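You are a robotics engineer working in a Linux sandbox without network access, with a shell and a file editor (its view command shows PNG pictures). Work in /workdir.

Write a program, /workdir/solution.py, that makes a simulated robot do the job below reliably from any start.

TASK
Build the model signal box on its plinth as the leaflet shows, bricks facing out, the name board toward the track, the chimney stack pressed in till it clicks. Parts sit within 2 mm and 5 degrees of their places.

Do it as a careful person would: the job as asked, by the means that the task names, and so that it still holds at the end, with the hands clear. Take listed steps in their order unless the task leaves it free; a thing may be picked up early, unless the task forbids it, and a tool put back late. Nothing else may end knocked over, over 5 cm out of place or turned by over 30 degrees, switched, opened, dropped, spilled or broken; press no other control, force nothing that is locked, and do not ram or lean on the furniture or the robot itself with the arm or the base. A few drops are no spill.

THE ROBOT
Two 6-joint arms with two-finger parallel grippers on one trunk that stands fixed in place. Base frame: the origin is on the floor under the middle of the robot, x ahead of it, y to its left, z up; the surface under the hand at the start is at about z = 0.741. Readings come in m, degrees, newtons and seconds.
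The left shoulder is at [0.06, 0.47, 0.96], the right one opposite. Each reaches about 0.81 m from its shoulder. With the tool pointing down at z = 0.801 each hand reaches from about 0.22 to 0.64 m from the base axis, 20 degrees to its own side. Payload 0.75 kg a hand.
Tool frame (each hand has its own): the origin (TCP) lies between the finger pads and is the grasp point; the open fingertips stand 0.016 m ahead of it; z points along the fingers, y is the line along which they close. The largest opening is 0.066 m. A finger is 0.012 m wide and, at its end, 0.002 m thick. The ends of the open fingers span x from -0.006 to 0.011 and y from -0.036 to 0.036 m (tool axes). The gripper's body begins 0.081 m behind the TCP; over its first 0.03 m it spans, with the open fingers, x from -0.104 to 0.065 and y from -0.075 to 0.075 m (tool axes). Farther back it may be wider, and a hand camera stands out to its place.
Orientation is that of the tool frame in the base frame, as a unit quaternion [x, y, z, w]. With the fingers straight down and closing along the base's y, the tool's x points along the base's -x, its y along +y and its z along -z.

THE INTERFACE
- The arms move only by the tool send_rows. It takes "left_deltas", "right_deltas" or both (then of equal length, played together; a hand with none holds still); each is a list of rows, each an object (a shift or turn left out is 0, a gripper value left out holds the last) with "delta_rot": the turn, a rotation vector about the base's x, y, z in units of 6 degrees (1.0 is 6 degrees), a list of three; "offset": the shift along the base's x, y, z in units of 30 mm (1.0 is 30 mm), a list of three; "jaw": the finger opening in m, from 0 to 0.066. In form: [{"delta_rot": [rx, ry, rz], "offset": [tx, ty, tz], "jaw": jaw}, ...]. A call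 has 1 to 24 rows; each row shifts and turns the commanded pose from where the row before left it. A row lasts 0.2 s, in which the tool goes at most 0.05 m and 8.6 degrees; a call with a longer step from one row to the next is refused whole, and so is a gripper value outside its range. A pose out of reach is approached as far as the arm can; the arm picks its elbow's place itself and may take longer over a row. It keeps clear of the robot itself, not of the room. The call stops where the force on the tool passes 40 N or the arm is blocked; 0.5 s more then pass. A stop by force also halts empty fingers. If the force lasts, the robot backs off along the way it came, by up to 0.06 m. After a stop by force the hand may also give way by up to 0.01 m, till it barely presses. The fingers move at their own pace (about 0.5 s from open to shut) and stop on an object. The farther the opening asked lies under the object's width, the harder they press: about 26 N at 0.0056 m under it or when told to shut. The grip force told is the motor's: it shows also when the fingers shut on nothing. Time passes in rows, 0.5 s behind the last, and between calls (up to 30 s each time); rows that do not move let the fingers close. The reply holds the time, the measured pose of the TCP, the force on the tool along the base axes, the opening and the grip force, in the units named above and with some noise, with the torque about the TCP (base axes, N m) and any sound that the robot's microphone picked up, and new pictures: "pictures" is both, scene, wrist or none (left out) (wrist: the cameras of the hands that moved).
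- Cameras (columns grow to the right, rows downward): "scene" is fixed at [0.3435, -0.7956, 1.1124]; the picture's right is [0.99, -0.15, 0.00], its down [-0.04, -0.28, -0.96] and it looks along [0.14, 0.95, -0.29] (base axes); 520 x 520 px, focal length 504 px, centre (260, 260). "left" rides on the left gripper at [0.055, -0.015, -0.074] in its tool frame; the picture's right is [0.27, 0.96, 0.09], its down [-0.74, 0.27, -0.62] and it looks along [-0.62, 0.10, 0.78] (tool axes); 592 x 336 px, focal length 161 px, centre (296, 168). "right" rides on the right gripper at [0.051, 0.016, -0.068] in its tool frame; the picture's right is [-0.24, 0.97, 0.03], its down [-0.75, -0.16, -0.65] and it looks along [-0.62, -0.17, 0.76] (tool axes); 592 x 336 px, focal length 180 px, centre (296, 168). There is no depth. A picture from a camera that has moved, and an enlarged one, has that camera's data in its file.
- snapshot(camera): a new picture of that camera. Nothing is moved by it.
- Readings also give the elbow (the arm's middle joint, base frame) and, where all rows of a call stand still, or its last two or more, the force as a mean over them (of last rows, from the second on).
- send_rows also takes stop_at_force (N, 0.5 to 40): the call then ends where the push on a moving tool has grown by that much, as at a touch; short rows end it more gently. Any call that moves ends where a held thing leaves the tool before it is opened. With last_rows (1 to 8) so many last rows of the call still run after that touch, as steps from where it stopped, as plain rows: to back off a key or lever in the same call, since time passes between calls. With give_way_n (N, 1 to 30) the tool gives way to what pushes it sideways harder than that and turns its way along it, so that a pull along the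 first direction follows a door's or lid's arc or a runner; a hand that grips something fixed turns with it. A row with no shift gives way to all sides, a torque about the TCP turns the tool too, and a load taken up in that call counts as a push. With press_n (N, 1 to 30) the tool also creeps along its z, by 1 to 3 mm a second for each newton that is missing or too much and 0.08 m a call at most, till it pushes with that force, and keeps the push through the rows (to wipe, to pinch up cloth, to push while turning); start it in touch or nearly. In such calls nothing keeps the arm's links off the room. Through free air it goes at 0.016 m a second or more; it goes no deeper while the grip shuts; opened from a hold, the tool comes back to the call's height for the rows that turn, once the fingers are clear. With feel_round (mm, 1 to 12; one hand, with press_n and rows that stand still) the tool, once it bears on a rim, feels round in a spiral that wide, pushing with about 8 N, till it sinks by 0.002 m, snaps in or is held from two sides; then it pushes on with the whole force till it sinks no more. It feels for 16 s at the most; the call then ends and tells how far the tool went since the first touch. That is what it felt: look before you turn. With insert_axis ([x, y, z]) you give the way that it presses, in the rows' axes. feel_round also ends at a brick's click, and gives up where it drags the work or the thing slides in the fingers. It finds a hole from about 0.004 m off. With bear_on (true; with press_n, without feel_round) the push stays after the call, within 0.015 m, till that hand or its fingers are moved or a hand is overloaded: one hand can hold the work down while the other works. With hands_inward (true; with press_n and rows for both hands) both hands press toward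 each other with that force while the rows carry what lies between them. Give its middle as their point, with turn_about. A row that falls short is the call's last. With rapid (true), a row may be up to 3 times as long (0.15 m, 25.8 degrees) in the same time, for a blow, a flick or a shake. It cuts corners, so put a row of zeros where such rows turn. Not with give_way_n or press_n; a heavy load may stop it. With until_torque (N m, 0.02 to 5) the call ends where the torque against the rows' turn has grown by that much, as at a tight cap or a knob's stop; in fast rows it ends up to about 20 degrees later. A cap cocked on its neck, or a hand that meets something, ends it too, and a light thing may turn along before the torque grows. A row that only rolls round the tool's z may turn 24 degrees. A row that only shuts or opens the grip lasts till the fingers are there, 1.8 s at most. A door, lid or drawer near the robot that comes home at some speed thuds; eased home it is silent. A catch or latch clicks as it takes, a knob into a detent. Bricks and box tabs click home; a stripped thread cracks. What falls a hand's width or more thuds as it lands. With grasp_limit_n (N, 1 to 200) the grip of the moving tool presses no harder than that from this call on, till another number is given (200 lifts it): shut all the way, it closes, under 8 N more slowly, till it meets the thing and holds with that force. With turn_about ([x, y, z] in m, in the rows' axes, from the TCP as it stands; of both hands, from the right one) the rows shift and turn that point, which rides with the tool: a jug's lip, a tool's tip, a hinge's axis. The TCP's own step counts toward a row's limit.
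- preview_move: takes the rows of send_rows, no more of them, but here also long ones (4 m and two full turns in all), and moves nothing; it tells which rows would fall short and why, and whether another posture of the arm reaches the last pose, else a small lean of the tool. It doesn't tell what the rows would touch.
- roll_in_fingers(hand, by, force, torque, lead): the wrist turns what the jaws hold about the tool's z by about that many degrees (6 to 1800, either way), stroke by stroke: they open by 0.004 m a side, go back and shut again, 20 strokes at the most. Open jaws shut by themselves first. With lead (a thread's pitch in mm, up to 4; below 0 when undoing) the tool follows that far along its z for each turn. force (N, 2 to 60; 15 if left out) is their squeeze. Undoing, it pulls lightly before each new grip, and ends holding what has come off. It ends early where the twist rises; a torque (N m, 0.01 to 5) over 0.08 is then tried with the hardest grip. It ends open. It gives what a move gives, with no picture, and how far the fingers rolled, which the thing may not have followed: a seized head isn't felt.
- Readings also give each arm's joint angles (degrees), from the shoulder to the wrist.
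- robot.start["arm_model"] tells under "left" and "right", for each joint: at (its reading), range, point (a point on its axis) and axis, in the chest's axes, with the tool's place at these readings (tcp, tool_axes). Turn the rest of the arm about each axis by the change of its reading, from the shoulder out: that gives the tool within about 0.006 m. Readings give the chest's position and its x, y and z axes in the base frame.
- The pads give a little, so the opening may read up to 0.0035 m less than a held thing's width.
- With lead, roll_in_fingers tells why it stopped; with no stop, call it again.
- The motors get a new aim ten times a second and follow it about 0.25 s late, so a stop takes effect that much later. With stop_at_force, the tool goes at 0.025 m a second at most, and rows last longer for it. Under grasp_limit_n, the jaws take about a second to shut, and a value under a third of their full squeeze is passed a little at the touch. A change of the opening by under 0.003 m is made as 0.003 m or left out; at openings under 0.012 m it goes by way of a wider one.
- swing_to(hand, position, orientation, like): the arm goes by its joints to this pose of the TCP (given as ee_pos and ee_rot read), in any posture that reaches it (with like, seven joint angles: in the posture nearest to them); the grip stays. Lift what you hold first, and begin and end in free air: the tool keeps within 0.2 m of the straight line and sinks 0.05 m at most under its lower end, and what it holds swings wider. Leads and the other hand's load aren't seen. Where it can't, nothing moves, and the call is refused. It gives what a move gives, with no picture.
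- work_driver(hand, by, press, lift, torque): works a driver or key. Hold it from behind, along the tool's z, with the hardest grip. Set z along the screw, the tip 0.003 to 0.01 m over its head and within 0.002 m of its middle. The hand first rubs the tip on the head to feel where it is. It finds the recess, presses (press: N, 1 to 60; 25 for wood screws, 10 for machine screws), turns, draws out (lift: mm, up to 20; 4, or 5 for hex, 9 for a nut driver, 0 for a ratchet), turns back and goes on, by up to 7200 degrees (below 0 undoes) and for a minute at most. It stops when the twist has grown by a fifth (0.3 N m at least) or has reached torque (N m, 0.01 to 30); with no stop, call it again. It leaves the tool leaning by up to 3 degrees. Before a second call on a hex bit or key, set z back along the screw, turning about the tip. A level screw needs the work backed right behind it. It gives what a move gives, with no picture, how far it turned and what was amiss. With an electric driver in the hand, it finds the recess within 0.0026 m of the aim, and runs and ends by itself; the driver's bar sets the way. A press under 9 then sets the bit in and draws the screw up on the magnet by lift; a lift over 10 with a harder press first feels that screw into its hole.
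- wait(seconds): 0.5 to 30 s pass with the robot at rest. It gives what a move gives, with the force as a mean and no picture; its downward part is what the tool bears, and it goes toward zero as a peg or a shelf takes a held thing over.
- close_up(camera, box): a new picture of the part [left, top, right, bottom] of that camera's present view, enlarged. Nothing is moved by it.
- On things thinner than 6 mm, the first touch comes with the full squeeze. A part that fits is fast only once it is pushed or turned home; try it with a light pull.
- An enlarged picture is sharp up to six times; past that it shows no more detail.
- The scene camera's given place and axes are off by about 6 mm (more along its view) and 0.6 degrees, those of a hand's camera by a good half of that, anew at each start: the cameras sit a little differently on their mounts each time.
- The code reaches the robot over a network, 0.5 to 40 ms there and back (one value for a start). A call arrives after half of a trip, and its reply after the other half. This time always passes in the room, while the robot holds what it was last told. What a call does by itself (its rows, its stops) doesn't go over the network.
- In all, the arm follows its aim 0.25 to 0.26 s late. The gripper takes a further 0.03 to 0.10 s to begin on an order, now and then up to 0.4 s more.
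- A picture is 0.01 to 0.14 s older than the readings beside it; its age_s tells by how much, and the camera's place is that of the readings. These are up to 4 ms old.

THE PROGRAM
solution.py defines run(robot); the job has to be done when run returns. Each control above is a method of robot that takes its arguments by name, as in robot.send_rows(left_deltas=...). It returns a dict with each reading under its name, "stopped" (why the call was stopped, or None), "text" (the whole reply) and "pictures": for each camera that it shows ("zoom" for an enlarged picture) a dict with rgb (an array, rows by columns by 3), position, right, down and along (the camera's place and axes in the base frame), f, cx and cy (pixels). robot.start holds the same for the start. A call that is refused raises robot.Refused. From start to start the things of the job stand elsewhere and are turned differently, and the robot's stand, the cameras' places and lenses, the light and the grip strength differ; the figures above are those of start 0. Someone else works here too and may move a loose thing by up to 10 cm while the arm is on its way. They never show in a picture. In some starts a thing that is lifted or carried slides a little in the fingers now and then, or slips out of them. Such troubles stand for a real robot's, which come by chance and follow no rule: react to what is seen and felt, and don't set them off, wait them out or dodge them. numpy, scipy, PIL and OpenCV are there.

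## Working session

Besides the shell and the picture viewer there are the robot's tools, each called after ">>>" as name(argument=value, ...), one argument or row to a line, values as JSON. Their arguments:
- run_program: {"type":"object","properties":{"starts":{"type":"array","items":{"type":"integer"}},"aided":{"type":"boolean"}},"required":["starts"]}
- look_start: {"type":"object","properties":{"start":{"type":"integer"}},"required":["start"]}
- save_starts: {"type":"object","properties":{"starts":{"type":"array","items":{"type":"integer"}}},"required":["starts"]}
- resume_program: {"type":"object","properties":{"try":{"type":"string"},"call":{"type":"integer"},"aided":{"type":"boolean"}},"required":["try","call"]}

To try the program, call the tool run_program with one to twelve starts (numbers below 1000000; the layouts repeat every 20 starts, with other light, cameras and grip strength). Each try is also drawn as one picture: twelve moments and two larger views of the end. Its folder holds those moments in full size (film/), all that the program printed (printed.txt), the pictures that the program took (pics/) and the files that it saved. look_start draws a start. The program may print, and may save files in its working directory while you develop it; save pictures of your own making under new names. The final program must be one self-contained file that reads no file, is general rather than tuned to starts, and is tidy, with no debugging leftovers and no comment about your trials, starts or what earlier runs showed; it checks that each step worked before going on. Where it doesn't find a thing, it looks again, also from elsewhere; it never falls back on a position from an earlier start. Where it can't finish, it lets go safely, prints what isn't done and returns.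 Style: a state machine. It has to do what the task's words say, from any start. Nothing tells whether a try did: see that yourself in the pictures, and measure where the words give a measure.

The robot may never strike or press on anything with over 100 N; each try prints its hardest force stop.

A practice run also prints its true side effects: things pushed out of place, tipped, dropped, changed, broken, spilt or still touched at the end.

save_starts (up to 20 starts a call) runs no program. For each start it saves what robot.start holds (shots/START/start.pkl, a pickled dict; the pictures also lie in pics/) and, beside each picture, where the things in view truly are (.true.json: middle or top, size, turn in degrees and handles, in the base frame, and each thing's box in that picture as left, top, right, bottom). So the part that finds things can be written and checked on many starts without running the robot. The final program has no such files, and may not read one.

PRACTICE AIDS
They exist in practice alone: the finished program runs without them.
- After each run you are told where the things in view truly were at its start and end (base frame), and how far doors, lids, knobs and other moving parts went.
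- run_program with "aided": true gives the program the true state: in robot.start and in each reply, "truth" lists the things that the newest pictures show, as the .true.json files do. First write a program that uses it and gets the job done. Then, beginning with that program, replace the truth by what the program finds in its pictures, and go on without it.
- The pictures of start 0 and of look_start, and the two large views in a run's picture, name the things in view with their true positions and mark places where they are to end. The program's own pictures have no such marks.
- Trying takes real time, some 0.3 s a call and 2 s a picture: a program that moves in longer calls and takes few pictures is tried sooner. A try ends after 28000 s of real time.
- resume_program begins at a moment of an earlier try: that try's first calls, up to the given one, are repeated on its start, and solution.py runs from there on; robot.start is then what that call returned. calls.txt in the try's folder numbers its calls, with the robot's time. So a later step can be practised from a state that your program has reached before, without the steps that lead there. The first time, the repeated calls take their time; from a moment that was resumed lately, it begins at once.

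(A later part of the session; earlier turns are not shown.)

```bash
cd /workdir && grep -n "=====\|TROUBLE\|STATE\|seated\|click" runs/035_start78/trace.txt | tail -60; ls runs/035_start78 | tail -50 | tr '\n' ' '
```

```text
1343:#1600 TROUBLE the chimney is not where it was
1344:#1600 STATE RECOVER chimney t 4734 cpu 790 MB 616
1345:#1604 STATE SURVEY chimney t 4743 cpu 791 MB 616
1352:#1693 STATE INSPECT chimney t 4904 cpu 816 MB 616
1354:#1701 ===== chimney left 4.40 lean 36.58 cant -0.15 [0.00 -1.44 13.26]
1355:#1701 STATE PICK chimney t 4924 cpu 819 MB 616
1366:#1719 STATE CARRY chimney t 4952 cpu 820 MB 616
1370:#1721 STATE INSERT chimney t 4955 cpu 821 MB 616
1447:#1795 STATE PRESS chimney t 5257 cpu 899 MB 616
1453:#1805 TROUBLE the chimney does not stand in its socket
1454:#1805 STATE RECOVER chimney t 5287 cpu 908 MB 616
1455:#1811 STATE SURVEY chimney t 5304 cpu 909 MB 616
1459:#1814 STATE INSPECT chimney t 5307 cpu 910 MB 616
1461:#1821 TROUBLE the chimney is not where it was
1462:#1821 STATE RECOVER chimney t 5348 cpu 917 MB 616
1463:#1825 STATE SURVEY chimney t 5355 cpu 918 MB 616
1467:#1845 STATE INSPECT chimney t 5412 cpu 925 MB 616
1469:#1851 ===== chimney left 3.65 lean 33.03 cant 0.10 [0.00 -2.31 13.30]
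1470:#1851 STATE PICK chimney t 5424 cpu 928 MB 616
1481:#1869 STATE CARRY chimney t 5452 cpu 930 MB 616
1485:#1871 STATE INSERT chimney t 5455 cpu 931 MB 616
1510:#1898 STATE PRESS chimney t 5537 cpu 955 MB 616
1516:#1907 TROUBLE the chimney does not stand in its socket
1517:#1907 STATE RECOVER chimney t 5562 cpu 964 MB 616
1518:#1913 STATE SURVEY chimney t 5577 cpu 965 MB 616
1522:#1916 STATE INSPECT chimney t 5581 cpu 966 MB 616
1524:#1923 TROUBLE the chimney is not where it was
1525:#1923 STATE RECOVER chimney t 5600 cpu 973 MB 616
1526:#1927 STATE SURVEY chimney t 5608 cpu 974 MB 616
1533:#2016 STATE INSPECT chimney t 5764 cpu 998 MB 616
1535:#2024 ===== chimney left 7.75 lean 32.52 cant 4.92 [0.02 4.84 14.43]
1536:#2024 STATE PICK chimney t 5794 cpu 1014 MB 616
1547:#2041 STATE CARRY chimney t 5827 cpu 1015 MB 616
1551:#2043 STATE INSERT chimney t 5829 cpu 1017 MB 616
1576:#2070 STATE PRESS chimney t 5914 cpu 1039 MB 616
1582:#2080 TROUBLE the chimney does not stand in its socket
1583:#2080 STATE RECOVER chimney t 5941 cpu 1049 MB 616
1584:#2086 STATE SURVEY chimney t 5956 cpu 1049 MB 616
1588:#2089 STATE INSPECT chimney t 5958 cpu 1051 MB 616
1590:#2096 TROUBLE the chimney is not where it was
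1591:#2096 STATE RECOVER chimney t 5977 cpu 1058 MB 616
1592:#2100 STATE SURVEY chimney t 5985 cpu 1058 MB 616
1596:#2119 STATE INSPECT chimney t 6021 cpu 1065 MB 616
1598:#2125 ===== chimney left 12.37 lean 35.79 cant -10.60 [0.06 -3.50 14.32]
1599:#2125 STATE PICK chimney t 6046 cpu 1083 MB 616
1610:#2143 STATE CARRY chimney t 6094 cpu 1084 MB 616
1614:#2145 STATE SET_DOWN chimney t 6096 cpu 1086 MB 616
1620:#2157 STATE INSPECT chimney t 6121 cpu 1087 MB 616
1622:#2165 ===== chimney left 0.19 lean 0.38 cant -0.05 [-0.00 -0.00 9.67]
1623:#2165 STATE PICK chimney t 6138 cpu 1090 MB 616
1634:#2182 STATE CARRY chimney t 6161 cpu 1091 MB 616
1638:#2184 STATE INSERT chimney t 6163 cpu 1092 MB 616
1664:#2211 STATE PRESS chimney t 6268 cpu 1120 MB 617
1670:#2220 TROUBLE the chimney does not stand in its socket
1671:#2220 STATE RECOVER chimney t 6291 cpu 1130 MB 617
1672:#2226 STATE SURVEY chimney t 6305 cpu 1130 MB 617
1676:#2229 STATE INSPECT chimney t 6308 cpu 1132 MB 617
1678:#2237 TROUBLE the chimney is not where it was
1679:#2237 STATE GIVE_UP chimney t 6327 cpu 1139 MB 617
1680:#2237 STATE FINISH chimney t 6327 cpu 1139 MB 617
v1701_examine.jpg v1706_refine.jpg v1709_refine.jpg v1719_held.jpg v1730_held.jpg v1739_held.jpg v1744_held.jpg v1751_held.jpg v1760_held.jpg v1765_held.jpg v1772_held.jpg v1781_held.jpg v1786_held.jpg v1791_held.jpg v1805_seated.jpg v1821_examine.jpg v1845_examine.jpg v1851_examine.jpg v1856_refine.jpg v1859_refine.jpg v1869_held.jpg v1880_held.jpg v1889_held.jpg v1894_held.jpg v1907_seated.jpg v1923_examine.jpg v2024_examine.jpg v2028_refine.jpg v2031_refine.jpg v2041_held.jpg v2052_held.jpg v2061_held.jpg v2066_held.jpg v2080_seated.jpg v2096_examine.jpg v2119_examine.jpg v2125_examine.jpg v2129_refine.jpg v2133_refine.jpg v2143_held.jpg v2150_held.jpg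 v2165_examine.jpg v2169_refine.jpg v2172_refine.jpg v2182_held.jpg v2193_held.jpg v2202_held.jpg v2207_held.jpg v2220_seated.jpg v2237_examine.jpg 
```

```bash
cd /workdir && cat src/75_find.py src/50_site.py
```

```text
class Finder:
    """Keeps what is known of the parts' and the plinth's poses in line with the pictures."""

    PATCHES = [(x, y, 0) for x in (-340, -170, 0, 170, 340) for y in (-50, 140)]
    SIDES = np.array([(-0.3, -0.6, 1), (0.4, 0.4, 1)])
    EASIEST_FIRST = ('roof', 'floor', 'cabin', 'stairs', 'lever frame', 'stove', 'two-window wall', 'flue wall',
                     'desk', 'door wall', 'chimney', 'one-window wall')
    SURE, FAIR, FAINT = 1.3, 0.92, 0.68    # qualities of a match
    SLIDING = (20, 20, 0.01, 0.01, 0.01, 8)

    def __init__(self, rig):
        self.rig, self.site, self.cameras = rig, rig.site, rig.cameras
        self.last_seen = {}      # of the parts that have been lost
        self.plainness = {}      # how well the scene camera has shown each part where it now is

    def views_of(self, points, distance, directions, past=()):
        return [self.cameras.close_on('scene', points),
                *(self.rig.look_at(points, direction, distance, past) for direction in directions)]

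    # The loose parts

    def note(self, name, T):
        self.site.parts[name] = Body(self.site.shapes[name], T)
        self.plainness[name] = -1

    def lose(self, name, body):
        self.site.parts.pop(name, None)
        self.last_seen[name] = np.r_[body.middle[:2], self.site.T[2, 3]]

    def take_stock(self):
        """Has the scene camera look whether anything has been moved."""
        site = self.site
        self.rig.park_all()
        self.find_ground()
        for name in [name for name in site.parts if name not in site.built]:
            body = site.parts[name]
            view = self.cameras.close_on('scene', body.surroundings(30))
            wobble = grid(facing(body.middle, view.T[:3, 2]), 4, 1)
            plainness = scan([view], [body], [STILL], wobble, 1.2, site.bodies(but=name))[0][0]
            trace('  stock', name, plainness, self.plainness[name])
            if plainness < self.plainness[name] - 0.25:
                self.lose(name, body)
            self.plainness[name] = plainness

    def survey(self, needed):
        """Looks for the parts that have been lost round where they were. For those that are needed, it goes on
        to look everywhere, and then again from other sides."""
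        site = self.site
        while self.last_seen:
            self._seek(self._overview([self.last_seen.popitem()[1]], 135, self.SIDES))
        for sides in (self.SIDES, self.SIDES * (-2, 1, 1)):
            if set(needed) - set(site.parts):
                self._seek(self._overview(apply(site.T, self.PATCHES), 105, sides))

    def _overview(self, centres, half, sides):
        corners = list(itertools.product((-half, half), (-half, half), (-10, 30)))
        directions = sides @ self.site.T[:3, :3].T
        return [view for centre in centres for view in self.views_of(centre + corners, 300, directions)]

    def _seek(self, views):
        """Looks in these views for all the parts that are missing; at a doubtful one, it looks closely."""
        site = self.site
        wanted = [name for name in self.EASIEST_FIRST if name not in site.parts]
        while wanted:
            name, search = wanted[0], Search(site, views, site.bodies())
            spots, twins = search.spots(name, 8), self._twins(name, wanted)
            for _ in range(3):
                match = first = search.match(name, spots, twins)
                if 0.45 < match.quality < self.SURE:
                    match = self._examine(match.name, match.T, [name, *twins])
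                trace('seek', name, match.name, first.quality, match.quality, apply(inv(site.T), match.T[:3, 3]))
                spots = [spot for spot in spots if Body(site.shapes[name], first.T).distance(spot[None])[0] > 12]
                if match.quality > self.FAIR:
                    self.note(name := match.name, match.T)
                    self.last_seen.pop(name, None)
                if name in site.parts or not spots:
                    break
            wanted.remove(name)

    @staticmethod
    def _twins(name, others):
        return [other for other in others if other != name and PARTS[other].foot == PARTS[name].foot]

    def _examine(self, name, T, twins):
        """The best match in close views of both faces of a part that is thought to be at this pose."""
        site, body = self.site, Body(self.site.shapes[name], T)
        face = unit(T[:3, 1] * (1, 1, 0) + 0.01 * X)
        directions = [Z + sign * (0.9 * face + 0.35 * np.cross(Z, face)) for sign in (1, -1)]
        past = [other for other in site.building if other.distance(body.middle[None])[0] > 30]
        views = self.views_of(body.surroundings(18), 140 + body.shape.radius, directions, past)
        search = Search(site, views, site.bodies(but=name))
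        match = search.match(name, [body.middle], twins, hunches=[T])
        if match.quality < self.SURE - 0.2:
            match = max(match, search.match(name, [body.middle], twins, Search.LEANS))
        show('examine', views, [Body(site.shapes[match.name], match.T)], site.bodies(but=name))
        return match

    def inspect(self, name):
        """Makes sure that a part is the one it was taken for, and finds just how it lies."""
        site = self.site
        twins = self._twins(name, set(site.parts) - set(site.built))
        match = self._examine(name, site.parts[name].T, twins)
        if match.name != name and match.quality > self.FAIR:
            elsewhere = site.parts[match.name].T
            self.note(match.name, match.T)
            self.note(name, elsewhere)
            match = self._examine(name, elsewhere, twins)
        trace('inspect', name, match.name, match.quality, tw(inv(site.parts[name].T) @ match.T))
        if match.name != name or match.quality < self.FAIR:
            self.lose(name, site.parts[name])
            raise Trouble(f'the {name} is not where it was')
        self.note(name, match.T)

    def refine(self, name, views, reach):
        """Corrects the pose of a loose part as the last of the views has it, and tells whether it is there."""
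        body, others = self.site.parts[name], self.site.bodies(but=name)
        found = scan(views, [body], [STILL], grid(shift(body.middle), reach, 1, range(-6, 7, 3)), 1.2, others)
        freedoms = [Freedom([body], shift(body.middle), (reach, reach, 0.7, 2, 2, 8)), *unsteady(views[:-1], 0.5)]
        fit = best_fit([STILL, found[0][1]], views, [body], others, freedoms)
        body.T = fit.motion @ body.T
        share, score = fit.share_of(views[-1]), sweep(views[-1:], [body], STILL[None], 1.2, others)[0]
        trace('refine', name, share, score, fit.x[0] * [1, 1, 1, 57, 57, 57])
        show('refine', views, [body], others)
        return share + score > self.FAINT

    # The building

    def _slide(self, view, bodies, others):
        """How bodies have slid together, as a view of the scene camera has it."""
        anchor = bodies[0].T
        terms = [view], bodies, others, [Freedom(bodies, anchor, self.SLIDING)], (12, 8, 5, 3, 2)
        fit = best_fit(nudges(anchor, 4)[:5], *terms)
        if fit.share < 0.7:
            found = scan([view], bodies[:1], grid(anchor, 0, 1, range(-36, 37, 12)),
                         grid(anchor, 110, 3, range(-6, 6, 2)), 3, [*bodies, *others])
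            far = best_fit([nudge @ motion for _, motion in found[:2] for nudge in nudges(anchor, 4)[:5]], *terms)
            fit = far if far.share > fit.share + 0.08 else fit
        trace('  slide', len(bodies[0].shape.solids), fit.share, fit.x[0, [0, 1, 5]] * [1, 1, 57])
        return fit.motion if fit.share > 0.55 else STILL

    def _follow_building(self, view, others):
        motion = self._slide(view, self.site.building, others)
        for body in self.site.building:
            body.T = motion @ body.T

    def find_ground(self):
        """Follows the board, with all that lies on it, and the building; both slide easily. Tells whether they have."""
        site = self.site
        board, before = site.board, site.plinth.T
        loose = [body for name, body in site.parts.items() if name not in site.built]
        motion = self._slide(self.cameras.close_on('scene', board.surroundings(20)), [board], site.building + loose)
        for body in (*(body for body in loose if board.spans(body.middle)), board):
            body.T = motion @ body.T
        self._follow_building(self.cameras.close_on('scene', site.plinth.surroundings(60)), loose)
        return max(apart(board.T, motion @ board.T) + 5 * angle(motion, STILL), apart(before, site.plinth.T)) > 4

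    def views_at_seat(self, worker, points):
        """Views of these points, which lie at the building, from all the cameras that are in place."""
        wider = np.r_[points, self.site.ground_floor]
        return [self.cameras.close_on(worker.name, points),
                *(self.cameras.close_on(name, wider) for name in self.rig.onlookers)]

    def _correct(self, view, motion):
        view.move(motion)
        if arm := self.rig.arms.get(view.camera):
            arm.bias = motion @ arm.bias

    def track(self, views, others):
        """Follows the plinth, and the storeys within their play. Corrects the views and the arms by the building."""
        site, anchor = self.site, self.site.seat('floor')
        for view in sorted(views, key=lambda view: view.camera != 'scene'):
            if view.camera == 'scene':
                self._follow_building(view, others)
            elif (share := Fit([view], site.building, others, unsteady([view]), (8, 5, 3, 2)).share) < 0.85:
                anew = self.cameras.register([view], site.building, (4, 0.7), others)
                if anew.share > max(share + 0.04, 0.6) and anew.tally()[0] > 50:
                    trace('   anew', view.camera, share, anew.share, apply(anew.motion, anchor[:3, 3]) - anchor[:3, 3])
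                    self._correct(view, inv(anew.motion))
        plays = [Freedom(site.stack(name), site.parts[name].T, (0.5, 0.5, 0.1, 0.1, 0.1, 0.5)) for name in site.storeys]
        freedoms = [Freedom(site.building, anchor, self.SLIDING), *plays, *unsteady(views)]
        fit = Fit(views, site.building, others, freedoms, (8, 5, 3, 2))
        trace('slid', fit.share, fit.x[0, [0, 1, 5]] * [1, 1, 57], *(x for v in views for x in (fit.share_of(v), apply(fit.motion_of(v), anchor[:3, 3]) - anchor[:3, 3])), 'plays', *(tw(inv(site.seat(n)) @ site.parts[n].T)[:3] for n in site.storeys))
        if fit.share < 0.55:
            show('lost', views, site.building)
            raise Trouble('the plinth is not to be seen clearly')
        for body in site.building:
            body.T = fit.motion_of(body) @ body.T
        for view in views:
            if fit.share_of(view) > 0.55:
                self._correct(view, fit.motion_of(view))

    def seated(self, name, worker=None, millimetres=1.9, degrees=4.5):
        """Looks whether a part that was let go in its seat sits there that exactly: from where the hands are if one
        has just worked there, else from new places."""
        site, body = self.site, self.site.parts[name]
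        points = np.r_[body.surroundings(12), site.ground_floor[4:]]
        if worker:
            views = self.views_at_seat(worker, points)
        else:
            views = self.views_of(points, 230, np.array([(-0.7, -1, 0.8), (0.9, -0.5, 0.8)]) @ site.T[:3, :3].T)
        self.track(views, [body])
        others, seat = site.bodies(but=name), site.seat(name)
        body.T = min(seat @ PARTS[name].like_turns, key=lambda T: angle(T, body.T))
        lifts, reach = np.arange(0, PARTS[name].depth + 2, 0.7), 10 if name in WALLS else 1
        starts, motions = grid(seat, 0, 1, lifts=lifts[::6]), grid(seat, reach, 1, lifts=lifts[:6])
        found = scan(views, [body], starts, motions, 1, others)
        fit = best_fit([STILL, found[0][1]], views, [body], others, [Freedom([body], body.T, (1, 1, 5, 3, 3, 2))])
        off = np.linalg.norm(apply(fit.motion, body.middle) - body.middle)
        body.T = fit.motion @ body.T
        score = sweep(views, [body], STILL[None], 1, others)[0]
        trace('SEATED', name, fit.share, score, fit.x[0] * [1, 1, 1, 57, 57, 57], off, 'scan', found[0][0], tw(inv(seat) @ found[0][1] @ seat)[:3])
        show('seated', views, [body, *others[1:]])
        return fit.share + score > self.FAINT and off < millimetres and angle(fit.motion, STILL) < degrees


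# ---------------------------------------------------------------------------------------------
# What is known of the work place
# ---------------------------------------------------------------------------------------------

class Relief:
    """A map of how high things stand. It rises behind the board, for the leaflet, and beside it, for other things."""

    HALF = 800    # of the map's width, in cells of a millimetre

    def __init__(self, site, bodies):
        self.back = inv(site.T)
        x, y = np.meshgrid(*[np.arange(-self.HALF, self.HALF, dtype=np.float32)] * 2, sparse=True)
        low, high = site.board.shape.low, site.board.shape.high
        loose = apply(self.back, [body.middle for body in site.bodies()])
        behind = np.clip((y - max(high[1] + 55, loose[:, 1].max() + 40)) * 1.7, 0, 300)
        left, right = min(low[0], loose[:, 0].min()), max(high[0], loose[:, 0].max())
        beside = np.clip((np.maximum(left - x, x - right) - 70) * 1.5, 0, 70)
        self.heights = (np.maximum(behind, beside) + low[2]).astype(np.float32)
        for body in (BEAM.moved(shift(X * 4)), *bodies):
            for corners in body.shape.lumps:
                self._stamp(apply(self.back @ body.T, corners))
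        self._widened = {}

    def _stamp(self, corners):
        low = np.clip(np.floor(corners.min(0)[:2]).astype(int), -self.HALF, self.HALF - 1)
        high = np.clip(np.ceil(corners.max(0)[:2]).astype(int), -self.HALF, self.HALF - 1) + 1
        x, y = np.meshgrid(np.arange(low[0], high[0]), np.arange(low[1], high[1]))
        planes = ConvexHull(corners).equations
        level = -(x[..., None] * planes[:, 0] + y[..., None] * planes[:, 1] + planes[:, 3] - 0.4)
        roofs = planes[:, 2] > -1e-3
        top = (level[..., roofs] / np.maximum(planes[roofs, 2], 1e-3)).min(-1)
        bottom = (level[..., ~roofs] / planes[~roofs, 2]).max(-1)
        cells = y + self.HALF, x + self.HALF
        self.heights[cells] = np.maximum(self.heights[cells], np.where(top > bottom, top, -np.inf))

    def headroom(self, points, margin):
        """How far each point is above the highest thing within the margin round it."""
        if margin not in self._widened:
            disc = cv2.getStructuringElement(cv2.MORPH_ELLIPSE, (2 * margin + 1,) * 2)
            self._widened[margin] = cv2.dilate(self.heights, disc)
        local = apply(self.back, points)
        cells = np.clip(local[..., :2].round().astype(int) + self.HALF, 0, 2 * self.HALF - 1)
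        return local[..., 2] - self._widened[margin][cells[..., 1], cells[..., 0]]


class Site:
    """The board's pose, the kit's scale, the plinth, and the parts that have been found."""

    ROUGHLY = shift((400, 0, 750)) @ turn(Z, -90), 0.96    # where the search for the plinth is centred

    def __init__(self):
        self.parts = {}
        self.built = []
        self.place(*self.ROUGHLY)

    def place(self, T, scale):
        self.T, self.scale = T, scale
        self.shapes = {name: full_size(name).scaled(scale) for name in (*GROUNDS, *PARTS)}
        self.table, self.board, self.plinth = (Body(self.shapes[name], T) for name in GROUNDS)

    @property
    def building(self):
        return [self.plinth, *(self.parts[name] for name in self.built)]

    @property
    def storeys(self):
        """The seated parts that have seats for others."""
        return [name for name in self.built if any(part.parent == name for part in PARTS.values())]

    def stack(self, name):
        """A seated part and all that it carries."""
        return [self.parts[name], *(body for child in self.built if PARTS[child].parent == name
                                    for body in self.stack(child))]

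    @property
    def ground_floor(self):
        """The corners of a box round the piers, the lower ones first."""
        corners = [(BOX_X + x, BOX_Y + y, z) for z in (0, 66) for x in (-60, 60) for y in (-32, 32)]
        return apply(self.plinth.T, np.multiply(corners, self.scale))

    def seat(self, name):
        """Where a part belongs, going by where the part that holds it is."""
        part = PARTS[name]
        parent = self.parts[part.parent].T if part.parent in self.built else (
            self.seat(part.parent) if part.parent in PARTS else self.plinth.T)
        return parent @ pose(part.seat[:3, :3], part.seat[:3, 3] * self.scale)

    def bodies(self, but=None):
        return [self.board, self.plinth, *(body for name, body in self.parts.items() if name != but)]

    def relief(self, but=None):
        return Relief(self, self.bodies(but))


class Cameras:
    """Takes enlarged pictures, and finds from the plinth exactly where they were taken."""

    def __init__(self, robot, site, arms):
        self.robot, self.site, self.arms = robot, site, arms
        self.lenses = {name: (p['f'], np.array([p['cx'], p['cy']]), np.array(p['rgb'].shape[1::-1]))
                       for name, p in robot.start['pictures'].items()}
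        self.scene_pose = camera_pose(robot.start['pictures']['scene'])

    def pose_of(self, name):
        return self.scene_pose if name == 'scene' else self.arms[name].camera_at(self.arms[name].q)

    def window(self, name, centre, zoom, T=None):
        """A view of the part of the camera's picture round that pixel."""
        size = self.lenses[name][2]
        half = size / 2 / np.clip(zoom, 1, 6)
        centre = np.clip(centre, half, size - half)
        box_ = np.r_[centre - half, centre + half].round().astype(int).tolist()
        picture = self.robot.close_up(camera=name, box=box_)['pictures']['zoom']
        T = self.pose_of(name) if T is None else T
        blockers = [BEAM]
        for arm in self.arms.values():
            if arm.name == name:
                blockers += fingers_at(T @ inv(arm.mount), arm.opening)
            else:
                blockers += [Body(HAND, arm.tool), *fingers_at(arm.tool, arm.opening)]
        centre = np.array([picture['cx'], picture['cy']]) - 0.5
        view = View(name, np.asarray(picture['rgb']), picture['f'], centre, T, blockers)
        self.prepare(view)
        return view

    def prepare(self, view):
        view.mask([])
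        view.balance([self.site.table, self.site.board, self.site.plinth])

    def whole(self, name):
        return self.window(name, self.lenses[name][1], 1)

    def close_on(self, name, points, T=None):
        """A view that just holds these points."""
        f, centre, size = self.lenses[name]
        q = apply(inv(self.pose_of(name) if T is None else T), points)
        pixels = np.clip(q[:, :2] / np.maximum(q[:, 2:], 1) * f + centre, 0, size)
        low, high = pixels.min(0), pixels.max(0)
        return self.window(name, (low + high) / 2, (size / (high - low + 10)).min(), T)

    def home_in(self, view, reach, twist_reach, depths=(0,)):
        """Roughly corrects a view whose picture of the plinth may be that far off and turned."""
        site = self.site
        middle, step = site.plinth.middle, max(reach / 20, 3)
        ray = unit(middle - view.eye)
        starts = [shift(ray * depth) @ about(middle, turn(ray, degrees))
                  for degrees in range(-twist_reach, twist_reach + 1, 2) for depth in depths]
        found = scan([view], [site.board, site.plinth], starts, grid(facing(middle, ray), reach, step), 1.5 * step)
        view.move(inv(found[0][1]))
        self.prepare(view)

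    @staticmethod
    def register(views, bodies, spread, others=()):
        """Finds by the edges of some bodies how far off views are that were taken from one place. The last view
        is the closest; `spread` is the shift and turn to be expected."""
        middle = bodies[0].middle
        ray = unit(middle - views[0].eye)
        starts = [shift(ray * depth * spread[0]) @ about(middle, turn(ray, roll * spread[1]))
                  for depth, roll in itertools.product((-1, 0, 1), repeat=2)]
        start = scan(views[-1:], bodies[:1], starts, grid(facing(middle, ray), 14, 1), 1.5, [*bodies, *others])[0][1]
        return best_fit([*(nudges(bodies[0].T, 4) @ start), STILL], views, bodies, others,
                        [Freedom(bodies, views[0].T, np.repeat(spread, 3))], (12, 8, 6, 4, 3, 2))

    def sight_plinth(self, name, spread, *search):
        """A camera's pose as its pictures of the plinth and the board tell it, and the fit that says so."""
        bodies, wide = [self.site.plinth, self.site.board], self.whole(name)
        if search:
            self.home_in(wide, *search)
        wide.move(inv(self.register([wide], bodies, spread).motion))
        close = self.close_on(name, apply(bodies[0].T, bodies[0].shape.corners), wide.T)
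        fit = self.register([wide, close], bodies, spread)
        return inv(fit.motion) @ wide.T, fit


class Calibration:
    """Estimates the plinth's pose, the kit's scale and the arms' errors from sightings of the plinth."""

    UNMODELLED = np.diag(np.r_[[0.3] * 3, [0.002] * 3] ** 2)

    def __init__(self, site, arms):
        self.site, self.arms = site, list(arms)
        self.start, self.start_scale = site.T, site.scale
        self.spreads = np.concatenate([[20, 20, 10, 0.03, 0.04], *[Arm.ERROR_SPREADS.ravel()] * len(self.arms)])
        self.x = np.zeros(len(self.spreads))
        self.sightings = {arm: [] for arm in self.arms}

    def add(self, arm, camera, information):
        seen = inv(self.site.T) @ camera
        seen[:3, 3] /= self.site.scale
        whiten = inv(np.linalg.cholesky(4 * inv(information) + self.UNMODELLED))
        self.sightings[arm].append((arm.q, seen, whiten))
        for _ in range(2):
            misfit = self._misfit(self.x)
            slopes = np.array([self._misfit(self.x + d) - misfit for d in np.eye(len(self.x)) * 1e-3]).T * 1e3
            weights = np.ones(len(misfit))
            for _ in range(6):
                normal = slopes.T * weights @ slopes + np.eye(len(self.x))
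                change = -np.linalg.solve(normal, slopes.T @ (weights * misfit) + self.x)
                left = np.square(misfit + slopes @ change).reshape(-1, 6).mean(1)
                weights = np.repeat(1 / (1 + left / 4), 6)
            self.x += change
        self.site.place(*self._unpack(self.x))

    def _unpack(self, x):
        values = x * self.spreads
        for arm, errors in zip(self.arms, values[5:].reshape(len(self.arms), -1, 6)):
            arm.errors = errors
        return self.start @ pose(rot(Z * values[3]), values[:3]), self.start_scale + values[4]

    def _misfit(self, x):
        T, scale = self._unpack(x)
        misfits = []
        for arm, sightings in self.sightings.items():
            if sightings:
                q, seen, whiten = (np.array(c) for c in zip(*sightings))
                seen[:, :3, 3] *= scale
                off = inv(arm.camera_at(q)) @ T @ seen
                misfits += list(np.einsum('nij,nj->ni', whiten, np.c_[off[:, :3, 3], rotvec(off[:, :3, :3])]))
        return np.concatenate(misfits)
```

```bash
cd /workdir && grep -n "STATE.*chimney\|TROUBLE" runs/035_start78/trace.txt | head -30; awk '/#1277 STATE CARRY/,/#1420/' runs/035_start78/trace.txt | cut -c1-210 | head -90
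```

```text
996:#1240 STATE SURVEY chimney t 3204 cpu 501 MB 446
1001:#1254 STATE INSPECT chimney t 3236 cpu 507 MB 446
1004:#1260 STATE PICK chimney t 3250 cpu 510 MB 446
1015:#1277 STATE CARRY chimney t 3276 cpu 511 MB 446
1019:#1279 STATE INSERT chimney t 3279 cpu 513 MB 446
1073:#1332 STATE PRESS chimney t 3592 cpu 564 MB 446
1080:#1341 TROUBLE the chimney does not stand in its socket
1081:#1341 STATE RECOVER chimney t 3625 cpu 578 MB 594
1082:#1347 STATE SURVEY chimney t 3644 cpu 579 MB 594
1086:#1350 STATE INSPECT chimney t 3648 cpu 581 MB 594
1089:#1357 STATE PICK chimney t 3666 cpu 584 MB 594
1100:#1375 STATE CARRY chimney t 3697 cpu 586 MB 594
1104:#1377 STATE INSERT chimney t 3700 cpu 587 MB 594
1212:#1468 TROUBLE the chimney does not go in
1213:#1468 STATE RECOVER chimney t 4191 cpu 677 MB 616
1215:#1473 STATE CARRY chimney t 4198 cpu 677 MB 616
1219:#1475 STATE INSERT chimney t 4201 cpu 679 MB 616
1329:#1575 STATE PRESS chimney t 4674 cpu 773 MB 616
1335:#1584 TROUBLE the chimney does not stand in its socket
1336:#1584 STATE RECOVER chimney t 4699 cpu 782 MB 616
1337:#1590 STATE SURVEY chimney t 4714 cpu 783 MB 616
1341:#1593 STATE INSPECT chimney t 4718 cpu 784 MB 616
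1343:#1600 TROUBLE the chimney is not where it was
1344:#1600 STATE RECOVER chimney t 4734 cpu 790 MB 616
1345:#1604 STATE SURVEY chimney t 4743 cpu 791 MB 616
1352:#1693 STATE INSPECT chimney t 4904 cpu 816 MB 616
1355:#1701 STATE PICK chimney t 4924 cpu 819 MB 616
1366:#1719 STATE CARRY chimney t 4952 cpu 820 MB 616
1370:#1721 STATE INSERT chimney t 4955 cpu 821 MB 616
1447:#1795 STATE PRESS chimney t 5257 cpu 899 MB 616
#1277 STATE CARRY chimney t 3276 cpu 511 MB 446
#1278   slide 9 0.90 [-0.00 0.00 0.01]
#1279   slide 48 0.83 [-0.00 0.00 -0.01]
#1279 carry Way 1.98
#1279 STATE INSERT chimney t 3279 cpu 513 MB 446
#1281 watcher [73.35 24.81 68.92 -28.79 54.67 91.81] [63.64 -119.99 322.46]
#1283 -- attempt 0 (1, 1) 0.00 4
#1284    go [24.51 -8.13 7.74 0.47] togo [1.47 1.53] depths [-17.18 -18.73 -18.67 -20.22] err [0.32 0.28 -0.83] Fz 5.20
#1285    go [17.84 -8.17 7.81 0.30] togo [1.75 2.45] depths [-10.50 -12.06 -12.00 -13.56] err [0.02 -0.62 -0.50] Fz 5.10
#1288   slide 48 0.82 [0.06 -0.01 0.01]
#1288    anew left 0.67 0.80 [0.08 -0.14 1.05]
#1288 slid 0.77 [0.16 -0.10 0.01] 0.81 [-0.02 -0.30 0.20] 0.81 [-0.08 0.06 -0.10] 0.72 [0.01 -0.35 -1.04] plays [0.08 0.61 -0.04] [0.24 0.34 -0.16] [0.04 0.17 -0.72]
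#1288 measure 0.75 [0.73 0.71 0.75] 0.40 [0.39 1.24 -0.16 -1.02 0.14 -1.17]
#1288    SEEN [16.99 -7.79 6.12 1.37] togo [3.67 2.31] depths [-9.84 -11.33 -11.04 -12.52] Fz 5.10
#1289    go [13.42 -8.41 8.18 0.66] togo [2.52 3.99] depths [-6.03 -7.63 -7.60 -9.21] err [-0.70 -2.19 -0.92] Fz 1.30
#1290    go [12.29 -7.65 7.95 0.77] togo [1.81 0.18] depths [-4.99 -6.45 -6.53 -7.98] err [0.00 1.60 0.45] Fz 3.40
#1291    go [9.47 -7.94 7.92 0.59] togo [1.74 2.04] depths [-2.14 -3.66 -3.67 -5.18] err [0.06 -0.24 -0.37] Fz 4.50
#1292    go [5.82 -7.99 8.15 0.82] togo [2.37 0.89] depths [1.53 0.01 -0.05 -1.57] err [-0.54 0.88 -0.31] Fz 3.20
#1293    go [3.42 -8.05 8.14 0.60] togo [-0.23 -0.46] depths [3.93 2.40 2.37 0.83] err [-0.16 0.06 -0.59] Fz 2.20
#1294    go [1.76 -8.21 8.13 0.87] togo [0.24 -1.36] depths [5.61 4.05 4.04 2.48] err [-0.79 0.83 0.16] Fz 4.30
#1297   slide 48 0.73 [-0.13 0.12 0.01]
#1297    anew left 0.50 0.70 [0.11 -0.40 0.42]
#1297 slid 0.73 [0.34 -0.23 -0.01] 0.75 [-0.21 -0.49 0.17] 0.75 [-0.22 0.09 -0.21] 0.72 [-0.13 -0.19 0.26] plays [0.10 0.58 -0.01] [0.11 0.50 -0.12] [0.22 0.05 -0.63]
#1297 measure 0.61 [0.59 0.81 0.34] 0.09 [-2.90 -1.57 0.66 0.70 0.20 0.74]
#1297    SEEN [2.81 -7.57 9.09 0.27] togo [-2.87 -0.41] depths [4.60 3.15 2.85 1.40] Fz 4.30
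#1298 REPLY None {'heard': 'snap'}
#1299    go [1.78 -0.19 -0.21 0.30] togo [-3.39 -1.45] depths [4.02 3.99 4.06 4.03] err [3.42 1.42 2.28] Fz 6.90
#1302   slide 48 0.74 [-0.32 0.34 -0.03]
#1302 slid 0.74 [0.28 -0.21 -0.01] 0.64 [0.18 -0.54 -0.18] 0.81 [-0.21 0.06 -0.13] 0.69 [0.07 0.08 0.08] plays [0.41 0.46 0.06] [0.21 0.65 -0.04] [-0.12 0.02 -0.64]
#1302 measure 0.71 [0.66 0.75 0.63] 0.21 [2.28 1.04 0.10 0.10 0.30 -4.20]
#1302    SEEN [0.22 -0.16 -4.46 0.20] togo [-2.72 0.15] depths [5.17 5.13 6.03 5.99] Fz 6.90
#1304    go [33.40 -7.98 8.05 0.74] togo [1.62 2.57] depths [-26.05 -27.58 -27.61 -29.13] err [0.20 -0.79 0.06] Fz -7.50
#1304 -- attempt 1 (1, 1) 0.00 4
#1305    go [24.66 -8.02 8.03 0.74] togo [1.19 1.12] depths [-17.31 -18.84 -18.86 -20.39] err [0.63 0.66 -0.68] Fz 3.90
#1306    go [18.67 -7.95 7.93 0.71] togo [1.25 0.40] depths [-11.34 -12.86 -12.87 -14.39] err [0.57 1.38 0.33] Fz 4.20
#1309   slide 48 0.73 [-0.14 0.29 -0.03]
#1309 slid 0.68 [-0.06 -0.34 0.03] 0.40 [-0.27 -0.14 -0.43] 0.76 [-0.35 0.17 -0.07] 0.66 [-0.10 0.21 0.21] plays [0.63 0.53 0.14] [-0.06 0.69 0.02] [0.17 0.77 -0.49]
#1309 measure 0.57 [0.48 0.65 0.59] 0.14 [-3.40 2.21 -0.08 -0.58 0.29 8.66]
#1309    SEEN [23.19 -8.13 16.61 1.03] togo [3.23 -0.29] depths [-15.05 -16.56 -18.21 -19.73] Fz 4.20
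#1311    go [13.66 -8.28 8.31 0.57] togo [1.55 1.83] depths [-6.27 -7.85 -7.87 -9.45] err [0.26 -0.03 -0.68] Fz 4.00
#1312    go [11.64 -8.33 8.11 0.61] togo [2.43 1.88] depths [-4.25 -5.84 -5.82 -7.41] err [-0.62 -0.08 -0.20] Fz 3.80
#1313    go [10.28 -8.10 7.82 0.34] togo [1.97 1.67] depths [-2.94 -4.49 -4.45 -6.00] err [-0.19 0.15 0.44] Fz 3.80
#1314    go [9.73 -7.99 7.41 0.47] togo [0.73 1.27] depths [-2.45 -3.98 -3.88 -5.41] err [1.05 0.53 3.59] Fz 7.50
#1315    go [6.54 -7.86 7.73 0.07] togo [1.23 2.19] depths [0.76 -0.75 -0.72 -2.23] err [0.52 -0.35 1.20] Fz 5.70
#1316    go [6.25 -8.07 7.90 0.42] togo [1.44 1.97] depths [1.08 -0.46 -0.44 -1.98] err [0.35 -0.16 1.71] Fz 4.60
#1317    go [6.01 -8.23 7.67 0.70] togo [0.79 -0.06] depths [1.32 -0.25 -0.16 -1.73] err [-1.18 -0.36 1.55] Fz 3.90
#1318    go [5.70 -7.82 7.72 0.65] togo [0.73 -0.73] depths [1.59 0.10 0.10 -1.39] err [-1.83 0.04 1.49] Fz 6.50
#1319    go [5.70 -7.74 7.73 0.51] togo [0.77 -1.03] depths [1.59 0.11 0.10 -1.37] err [-2.54 0.26 1.75] Fz 5.50
#1320    go [5.71 -7.83 7.79 0.84] togo [0.38 -2.03] depths [1.59 0.10 0.09 -1.40] err [-2.80 1.13 1.76] Fz 4.00
#1323   slide 48 0.72 [0.08 0.38 0.00]
#1323 slid 0.71 [0.40 0.17 -0.02] 0.55 [-0.02 -0.37 0.61] 0.75 [0.20 0.00 -0.20] 0.70 [0.50 -0.19 -0.29] plays [0.77 0.72 0.08] [0.00 0.16 -0.06] [0.13 1.08 -0.51]
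#1323 measure 0.53 [0.61 0.42 0.48] 0.04 [2.06 -1.38 0.17 0.02 0.65 0.20]
#1323    SEEN [3.57 -7.89 7.87 0.97] togo [1.05 -0.34] depths [3.75 2.25 2.23 0.72] Fz 4.00
#1325    go [2.14 -0.44 -0.22 0.02] togo [-1.65 0.09] depths [3.68 3.60 3.73 3.64] err [1.65 -0.09 2.57] Fz 5.80
#1328   slide 48 0.76 [-0.20 -0.13 -0.02]
#1328 slid 0.78 [0.53 0.03 -0.01] 0.68 [0.27 -0.07 0.12] 0.82 [0.03 -0.02 -0.26] 0.75 [-0.20 -0.18 0.13] plays [0.80 0.43 0.17] [-0.15 0.32 0.04] [0.60 1.68 -0.39]
#1328 measure 0.74 [0.77 0.75 0.52] 0.27 [1.90 -0.19 -0.09 -0.30 0.27 -1.81]
#1328    SEEN [0.02 -0.08 -2.20 1.14] togo [-1.16 0.06] depths [5.58 5.56 6.00 5.98] Fz 5.80
#1332 STATE PRESS chimney t 3592 cpu 564 MB 446
#1335 watcher [74.15 12.87 99.68 -50.09 27.03 -136.46] [103.73 -77.95 337.41]
#1338 lower 24 [0.09 1.37 0.97 0.10 0.19 -0.37] 4.50
#1341   slide 48 0.64 [-0.42 0.06 -0.03]
#1341    anew left 0.67 0.84 [-1.26 0.83 0.66]
#1341 slid 0.75 [0.11 0.28 -0.02] 0.90 [0.18 0.08 0.78] 0.76 [0.27 -0.03 -0.07] 0.62 [0.26 -1.14 -0.59] plays [0.78 0.48 0.26] [-0.55 0.69 0.12] [0.69 0.61 -0.06]
#1341 SEATED chimney 0.48 0.07 [-0.28 0.15 0.29 0.90 0.82 0.19] 0.30 scan 0.07 [0.00 0.00 0.00]
#1341 TROUBLE the chimney does not stand in its socket
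#1341 STATE RECOVER chimney t 3625 cpu 578 MB 594
#1347 STATE SURVEY chimney t 3644 cpu 579 MB 594
#1348   slide 9 0.90 [0.03 0.04 -0.00]
#1349   slide 48 0.81 [-0.30 -0.25 0.03]
#1350   stock chimney 0.45 -1
#1350 STATE INSPECT chimney t 3648 cpu 581 MB 594
#1357 inspect chimney chimney 1.31 [-2.84 0.37 0.01 2.67 -0.74 -179.55]
#1357 ===== chimney left 0.10 lean 0.45 cant 0.23 [-0.00 0.00 9.67]
#1357 STATE PICK chimney t 3666 cpu 584 MB 594
#1362 refine chimney 0.84 0.39 [-0.05 0.27 0.30 0.39 -2.70 -0.26]
#1364 lower 28 [-0.18 0.55 -0.57 0.29 0.48 0.16] 4.80
#1365 refine chimney 0.71 0.42 [0.11 -0.32 -0.19 0.43 -0.16 0.22]
#1367 lower 16 [-0.17 0.29 -0.03 0.22 -0.17 -0.17] 4.60
#1368 lower 6 [-0.40 0.37 -1.67 0.08 0.20 0.19] 3.20
#1369 lower 0 [0.40 -0.26 0.12 -0.16 0.00 -0.10] 3.80
#1370 light 10.90 3.40
#1371 closed 10.60 11.06
#1375 measure 0.68 [0.73 0.42] -0.03 [0.13 -0.14 -0.04 -0.07 -0.40 1.31]
#1375 grip vs plan [-0.45 -0.04 -1.26 -0.03 1.32 -0.17] askew 0.17 24.70
#1375 STATE CARRY chimney t 3697 cpu 586 MB 594
#1376   slide 9 0.89 [-0.00 0.01 -0.00]
#1377   slide 48 0.76 [-0.01 -0.01 0.01]
#1377 carry Way 0.06
#1377 STATE INSERT chimney t 3700 cpu 587 MB 594
```

```bash
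cd /workdir/dev && cat stack.py && ls ../runs/035_start78 | grep "^v1[234]" | tr '\n' ' ' && python stack.py 035_start78 0.6 1288 1302 1328 1341 1357
```

```text
# usage: stack.py run scale glob...   -> /tmp/a.png
import cv2,numpy as np,sys,glob
fs=[f for g in sys.argv[3:] for f in sorted(glob.glob(f'/workdir/runs/{sys.argv[1]}/v*{g}*.jpg'))]
ims=[cv2.imread(f) for f in fs];w=max(i.shape[1] for i in ims)
im=np.vstack([np.pad(i,((0,0),(0,w-i.shape[1]),(0,0))) for i in ims]);sc=float(sys.argv[2])
cv2.imwrite('/tmp/a.png',cv2.resize(im,None,fx=sc,fy=sc,interpolation=cv2.INTER_AREA));print([f.split('/')[-1] for f in fs])
v1200_refine.jpg v1210_held.jpg v1220_held.jpg v1229_held.jpg v1233_held.jpg v1240_seated.jpg v1260_examine.jpg v1264_refine.jpg v1267_refine.jpg v1277_held.jpg v1288_held.jpg v1297_held.jpg v1302_held.jpg v1309_held.jpg v1323_held.jpg v1328_held.jpg v1341_seated.jpg v1357_examine.jpg v1362_refine.jpg v1365_refine.jpg v1375_held.jpg v1385_held.jpg v1397_held.jpg v1403_held.jpg v1413_held.jpg v1420_held.jpg v1432_held.jpg v1444_held.jpg v1450_held.jpg v1462_held.jpg v1473_held.jpg v1485_held.jpg v1497_held.jpg ['v1288_held.jpg', 'v1302_held.jpg', 'v1328_held.jpg', 'v1341_seated.jpg', 'v1357_examine.jpg']
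```

View /tmp/a.png

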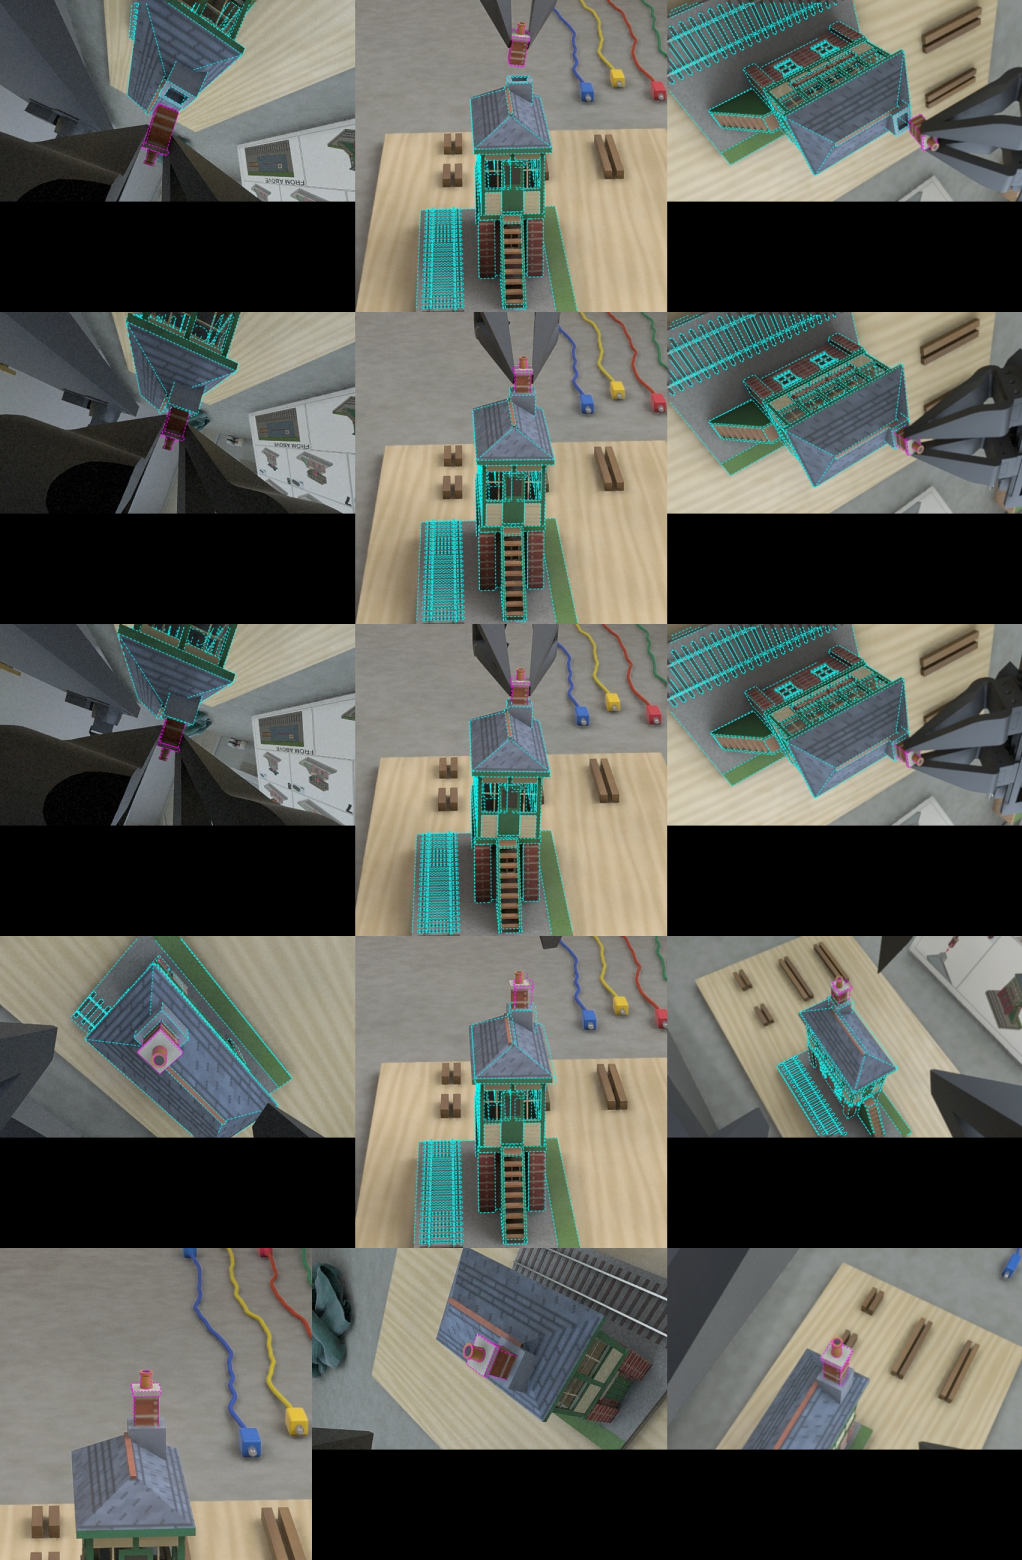

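```bash
cd /workdir/dev && python stack.py 035_start78 0.6 1375 1385 1397 1403; sed -n 1104,1135p ../runs/035_start78/trace.txt | cut -c1-200; grep -n "REPLY" ../runs/035_start78/trace.txt | cut -c1-150
```

```text
['v1375_held.jpg', 'v1385_held.jpg', 'v1397_held.jpg', 'v1403_held.jpg']
#1377 STATE INSERT chimney t 3700 cpu 587 MB 594
#1378 watcher [79.81 12.44 72.45 -30.04 65.45 93.98] [114.24 -177.82 401.28]
#1380 -- attempt 0 (1, -1) 0.00 4
#1381    go [25.55 7.61 8.10 -0.46] togo [1.00 1.71] depths [-18.23 -19.69 -19.79 -21.25] err [0.79 -0.09 0.21] Fz 4.60
#1382    go [17.12 7.92 7.77 -0.73] togo [1.39 1.33] depths [-9.81 -11.32 -11.31 -12.82] err [0.42 -0.46 -1.22] Fz 3.50
#1385   slide 48 0.75 [0.11 0.03 -0.02]
#1385 slid 0.64 [0.04 -0.36 0.01] 0.33 [-0.04 0.06 0.17] 0.76 [-0.36 0.10 -0.06] 0.63 [0.26 -0.90 -0.75] plays [0.77 0.45 0.16] [-0.12 -0.24 -0.00] [0.12 1.14 -0.12]
#1385 measure 0.66 [0.69 0.67 0.16] 0.01 [1.58 1.93 -0.50 -1.20 0.02 3.10]
#1385    SEEN [19.30 8.91 10.72 -0.76] togo [3.91 1.28] depths [-11.62 -13.30 -13.68 -15.37] Fz 3.50
#1386    go [16.01 8.30 7.82 -0.79] togo [1.97 1.90] depths [-8.66 -10.24 -10.17 -11.75] err [-0.15 0.11 1.67] Fz -0.70
#1387    go [12.49 7.97 7.63 -0.66] togo [1.49 0.82] depths [-5.19 -6.71 -6.66 -8.18] err [0.31 -0.97 0.65] Fz 3.00
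#1388    go [11.83 8.21 7.56 -0.74] togo [1.12 1.85] depths [-4.51 -6.07 -5.97 -7.53] err [0.70 0.07 1.99] Fz 4.10
#1389    go [9.94 8.61 7.64 -0.51] togo [0.90 3.57] depths [-2.58 -4.22 -4.05 -5.69] err [0.89 1.75 3.80] Fz 7.90
#1390    go [9.36 8.37 7.55 -0.76] togo [0.76 2.87] depths [-2.03 -3.63 -3.49 -5.09] err [1.06 1.09 4.03] Fz 12.40
#1391    go [9.50 8.54 7.56 -0.84] togo [0.58 3.36] depths [-2.15 -3.78 -3.61 -5.24] err [1.24 1.58 4.96] Fz 12.10
#1392    go [9.20 8.37 7.71 -0.36] togo [0.43 2.43] depths [-1.85 -3.45 -3.33 -4.93] err [-0.85 2.81 3.66] Fz 8.40
#1393    go [9.49 8.29 7.78 -0.51] togo [-0.10 1.67] depths [-2.14 -3.73 -3.64 -5.23] err [-0.82 2.86 3.95] Fz 9.20
#1394    go [9.58 8.30 7.78 -0.51] togo [-0.87 1.05] depths [-2.23 -3.82 -3.73 -5.32] err [-0.30 3.04 4.04] Fz 9.70
#1397   slide 48 0.69 [0.07 0.38 -0.00]
#1397 slid 0.61 [-0.32 -0.01 -0.01] 0.31 [0.27 -0.10 0.02] 0.69 [-0.01 0.11 0.12] 0.63 [0.29 0.39 -0.25] plays [0.59 0.79 0.12] [0.16 -0.70 -0.10] [0.17 1.77 -0.15]
#1397 measure 0.62 [0.73 0.49 0.16] -0.02 [0.13 0.56 -0.33 0.53 0.50 0.04]
#1397    SEEN [10.19 7.72 7.92 0.64] togo [-1.20 0.24] depths [-2.88 -4.37 -4.39 -5.88] Fz 9.70
#1398    go [34.17 8.15 8.14 -0.68] togo [2.91 3.62] depths [-26.80 -28.36 -28.37 -29.92] err [-1.10 1.83 0.83] Fz -5.70
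#1398 -- attempt 1 (1, -1) 0.00 4
#1399    go [26.49 7.90 8.02 -0.34] togo [1.40 3.75] depths [-19.16 -20.67 -20.70 -22.21] err [0.38 1.93 1.15] Fz 4.70
#1400    go [18.19 7.72 8.15 -0.34] togo [2.38 2.69] depths [-10.87 -12.34 -12.43 -13.91] err [-0.60 0.87 -0.15] Fz 3.80
#1403   slide 48 0.68 [0.27 0.09 0.01]
#1403 slid 0.65 [0.05 -0.56 0.01] 0.35 [0.25 0.06 -0.00] 0.74 [-0.55 0.12 -0.07] 0.66 [-0.31 -0.27 -0.11] plays [0.58 0.79 0.11] [0.32 -1.00 -0.08] [-0.10 2.23 -0.18]
#1403 measure 0.67 [0.70 0.65 0.32] 0.03 [-0.07 -0.23 -0.57 -0.11 -0.36 0.00]
#1403    SEEN [17.85 7.50 7.97 -1.33] togo [2.12 3.29] depths [-10.56 -11.99 -12.11 -13.53] Fz 3.80
#1404    go [16.17 8.39 8.20 -0.69] togo [2.26 2.40] depths [-8.77 -10.37 -10.35 -11.95] err [-0.44 0.61 1.83] Fz -1.60
#1405    go [11.96 8.14 7.94 -0.81] togo [2.43 2.06] depths [-4.61 -6.16 -6.14 -7.69] err [-0.61 0.28 0.12] Fz 6.40
1040:#1298 REPLY None {'heard': 'snap'}
1172:#1436 REPLY None {'heard': 'pop'}
1328:#1572 REPLY None {'heard': 'thud'}
1446:#1792 REPLY None {'heard': 'thud'}
1509:#1895 REPLY None {'heard': 'thud'}
1575:#2067 REPLY None {'heard': 'thud'}
1663:#2208 REPLY None {'heard': 'thud'}
```

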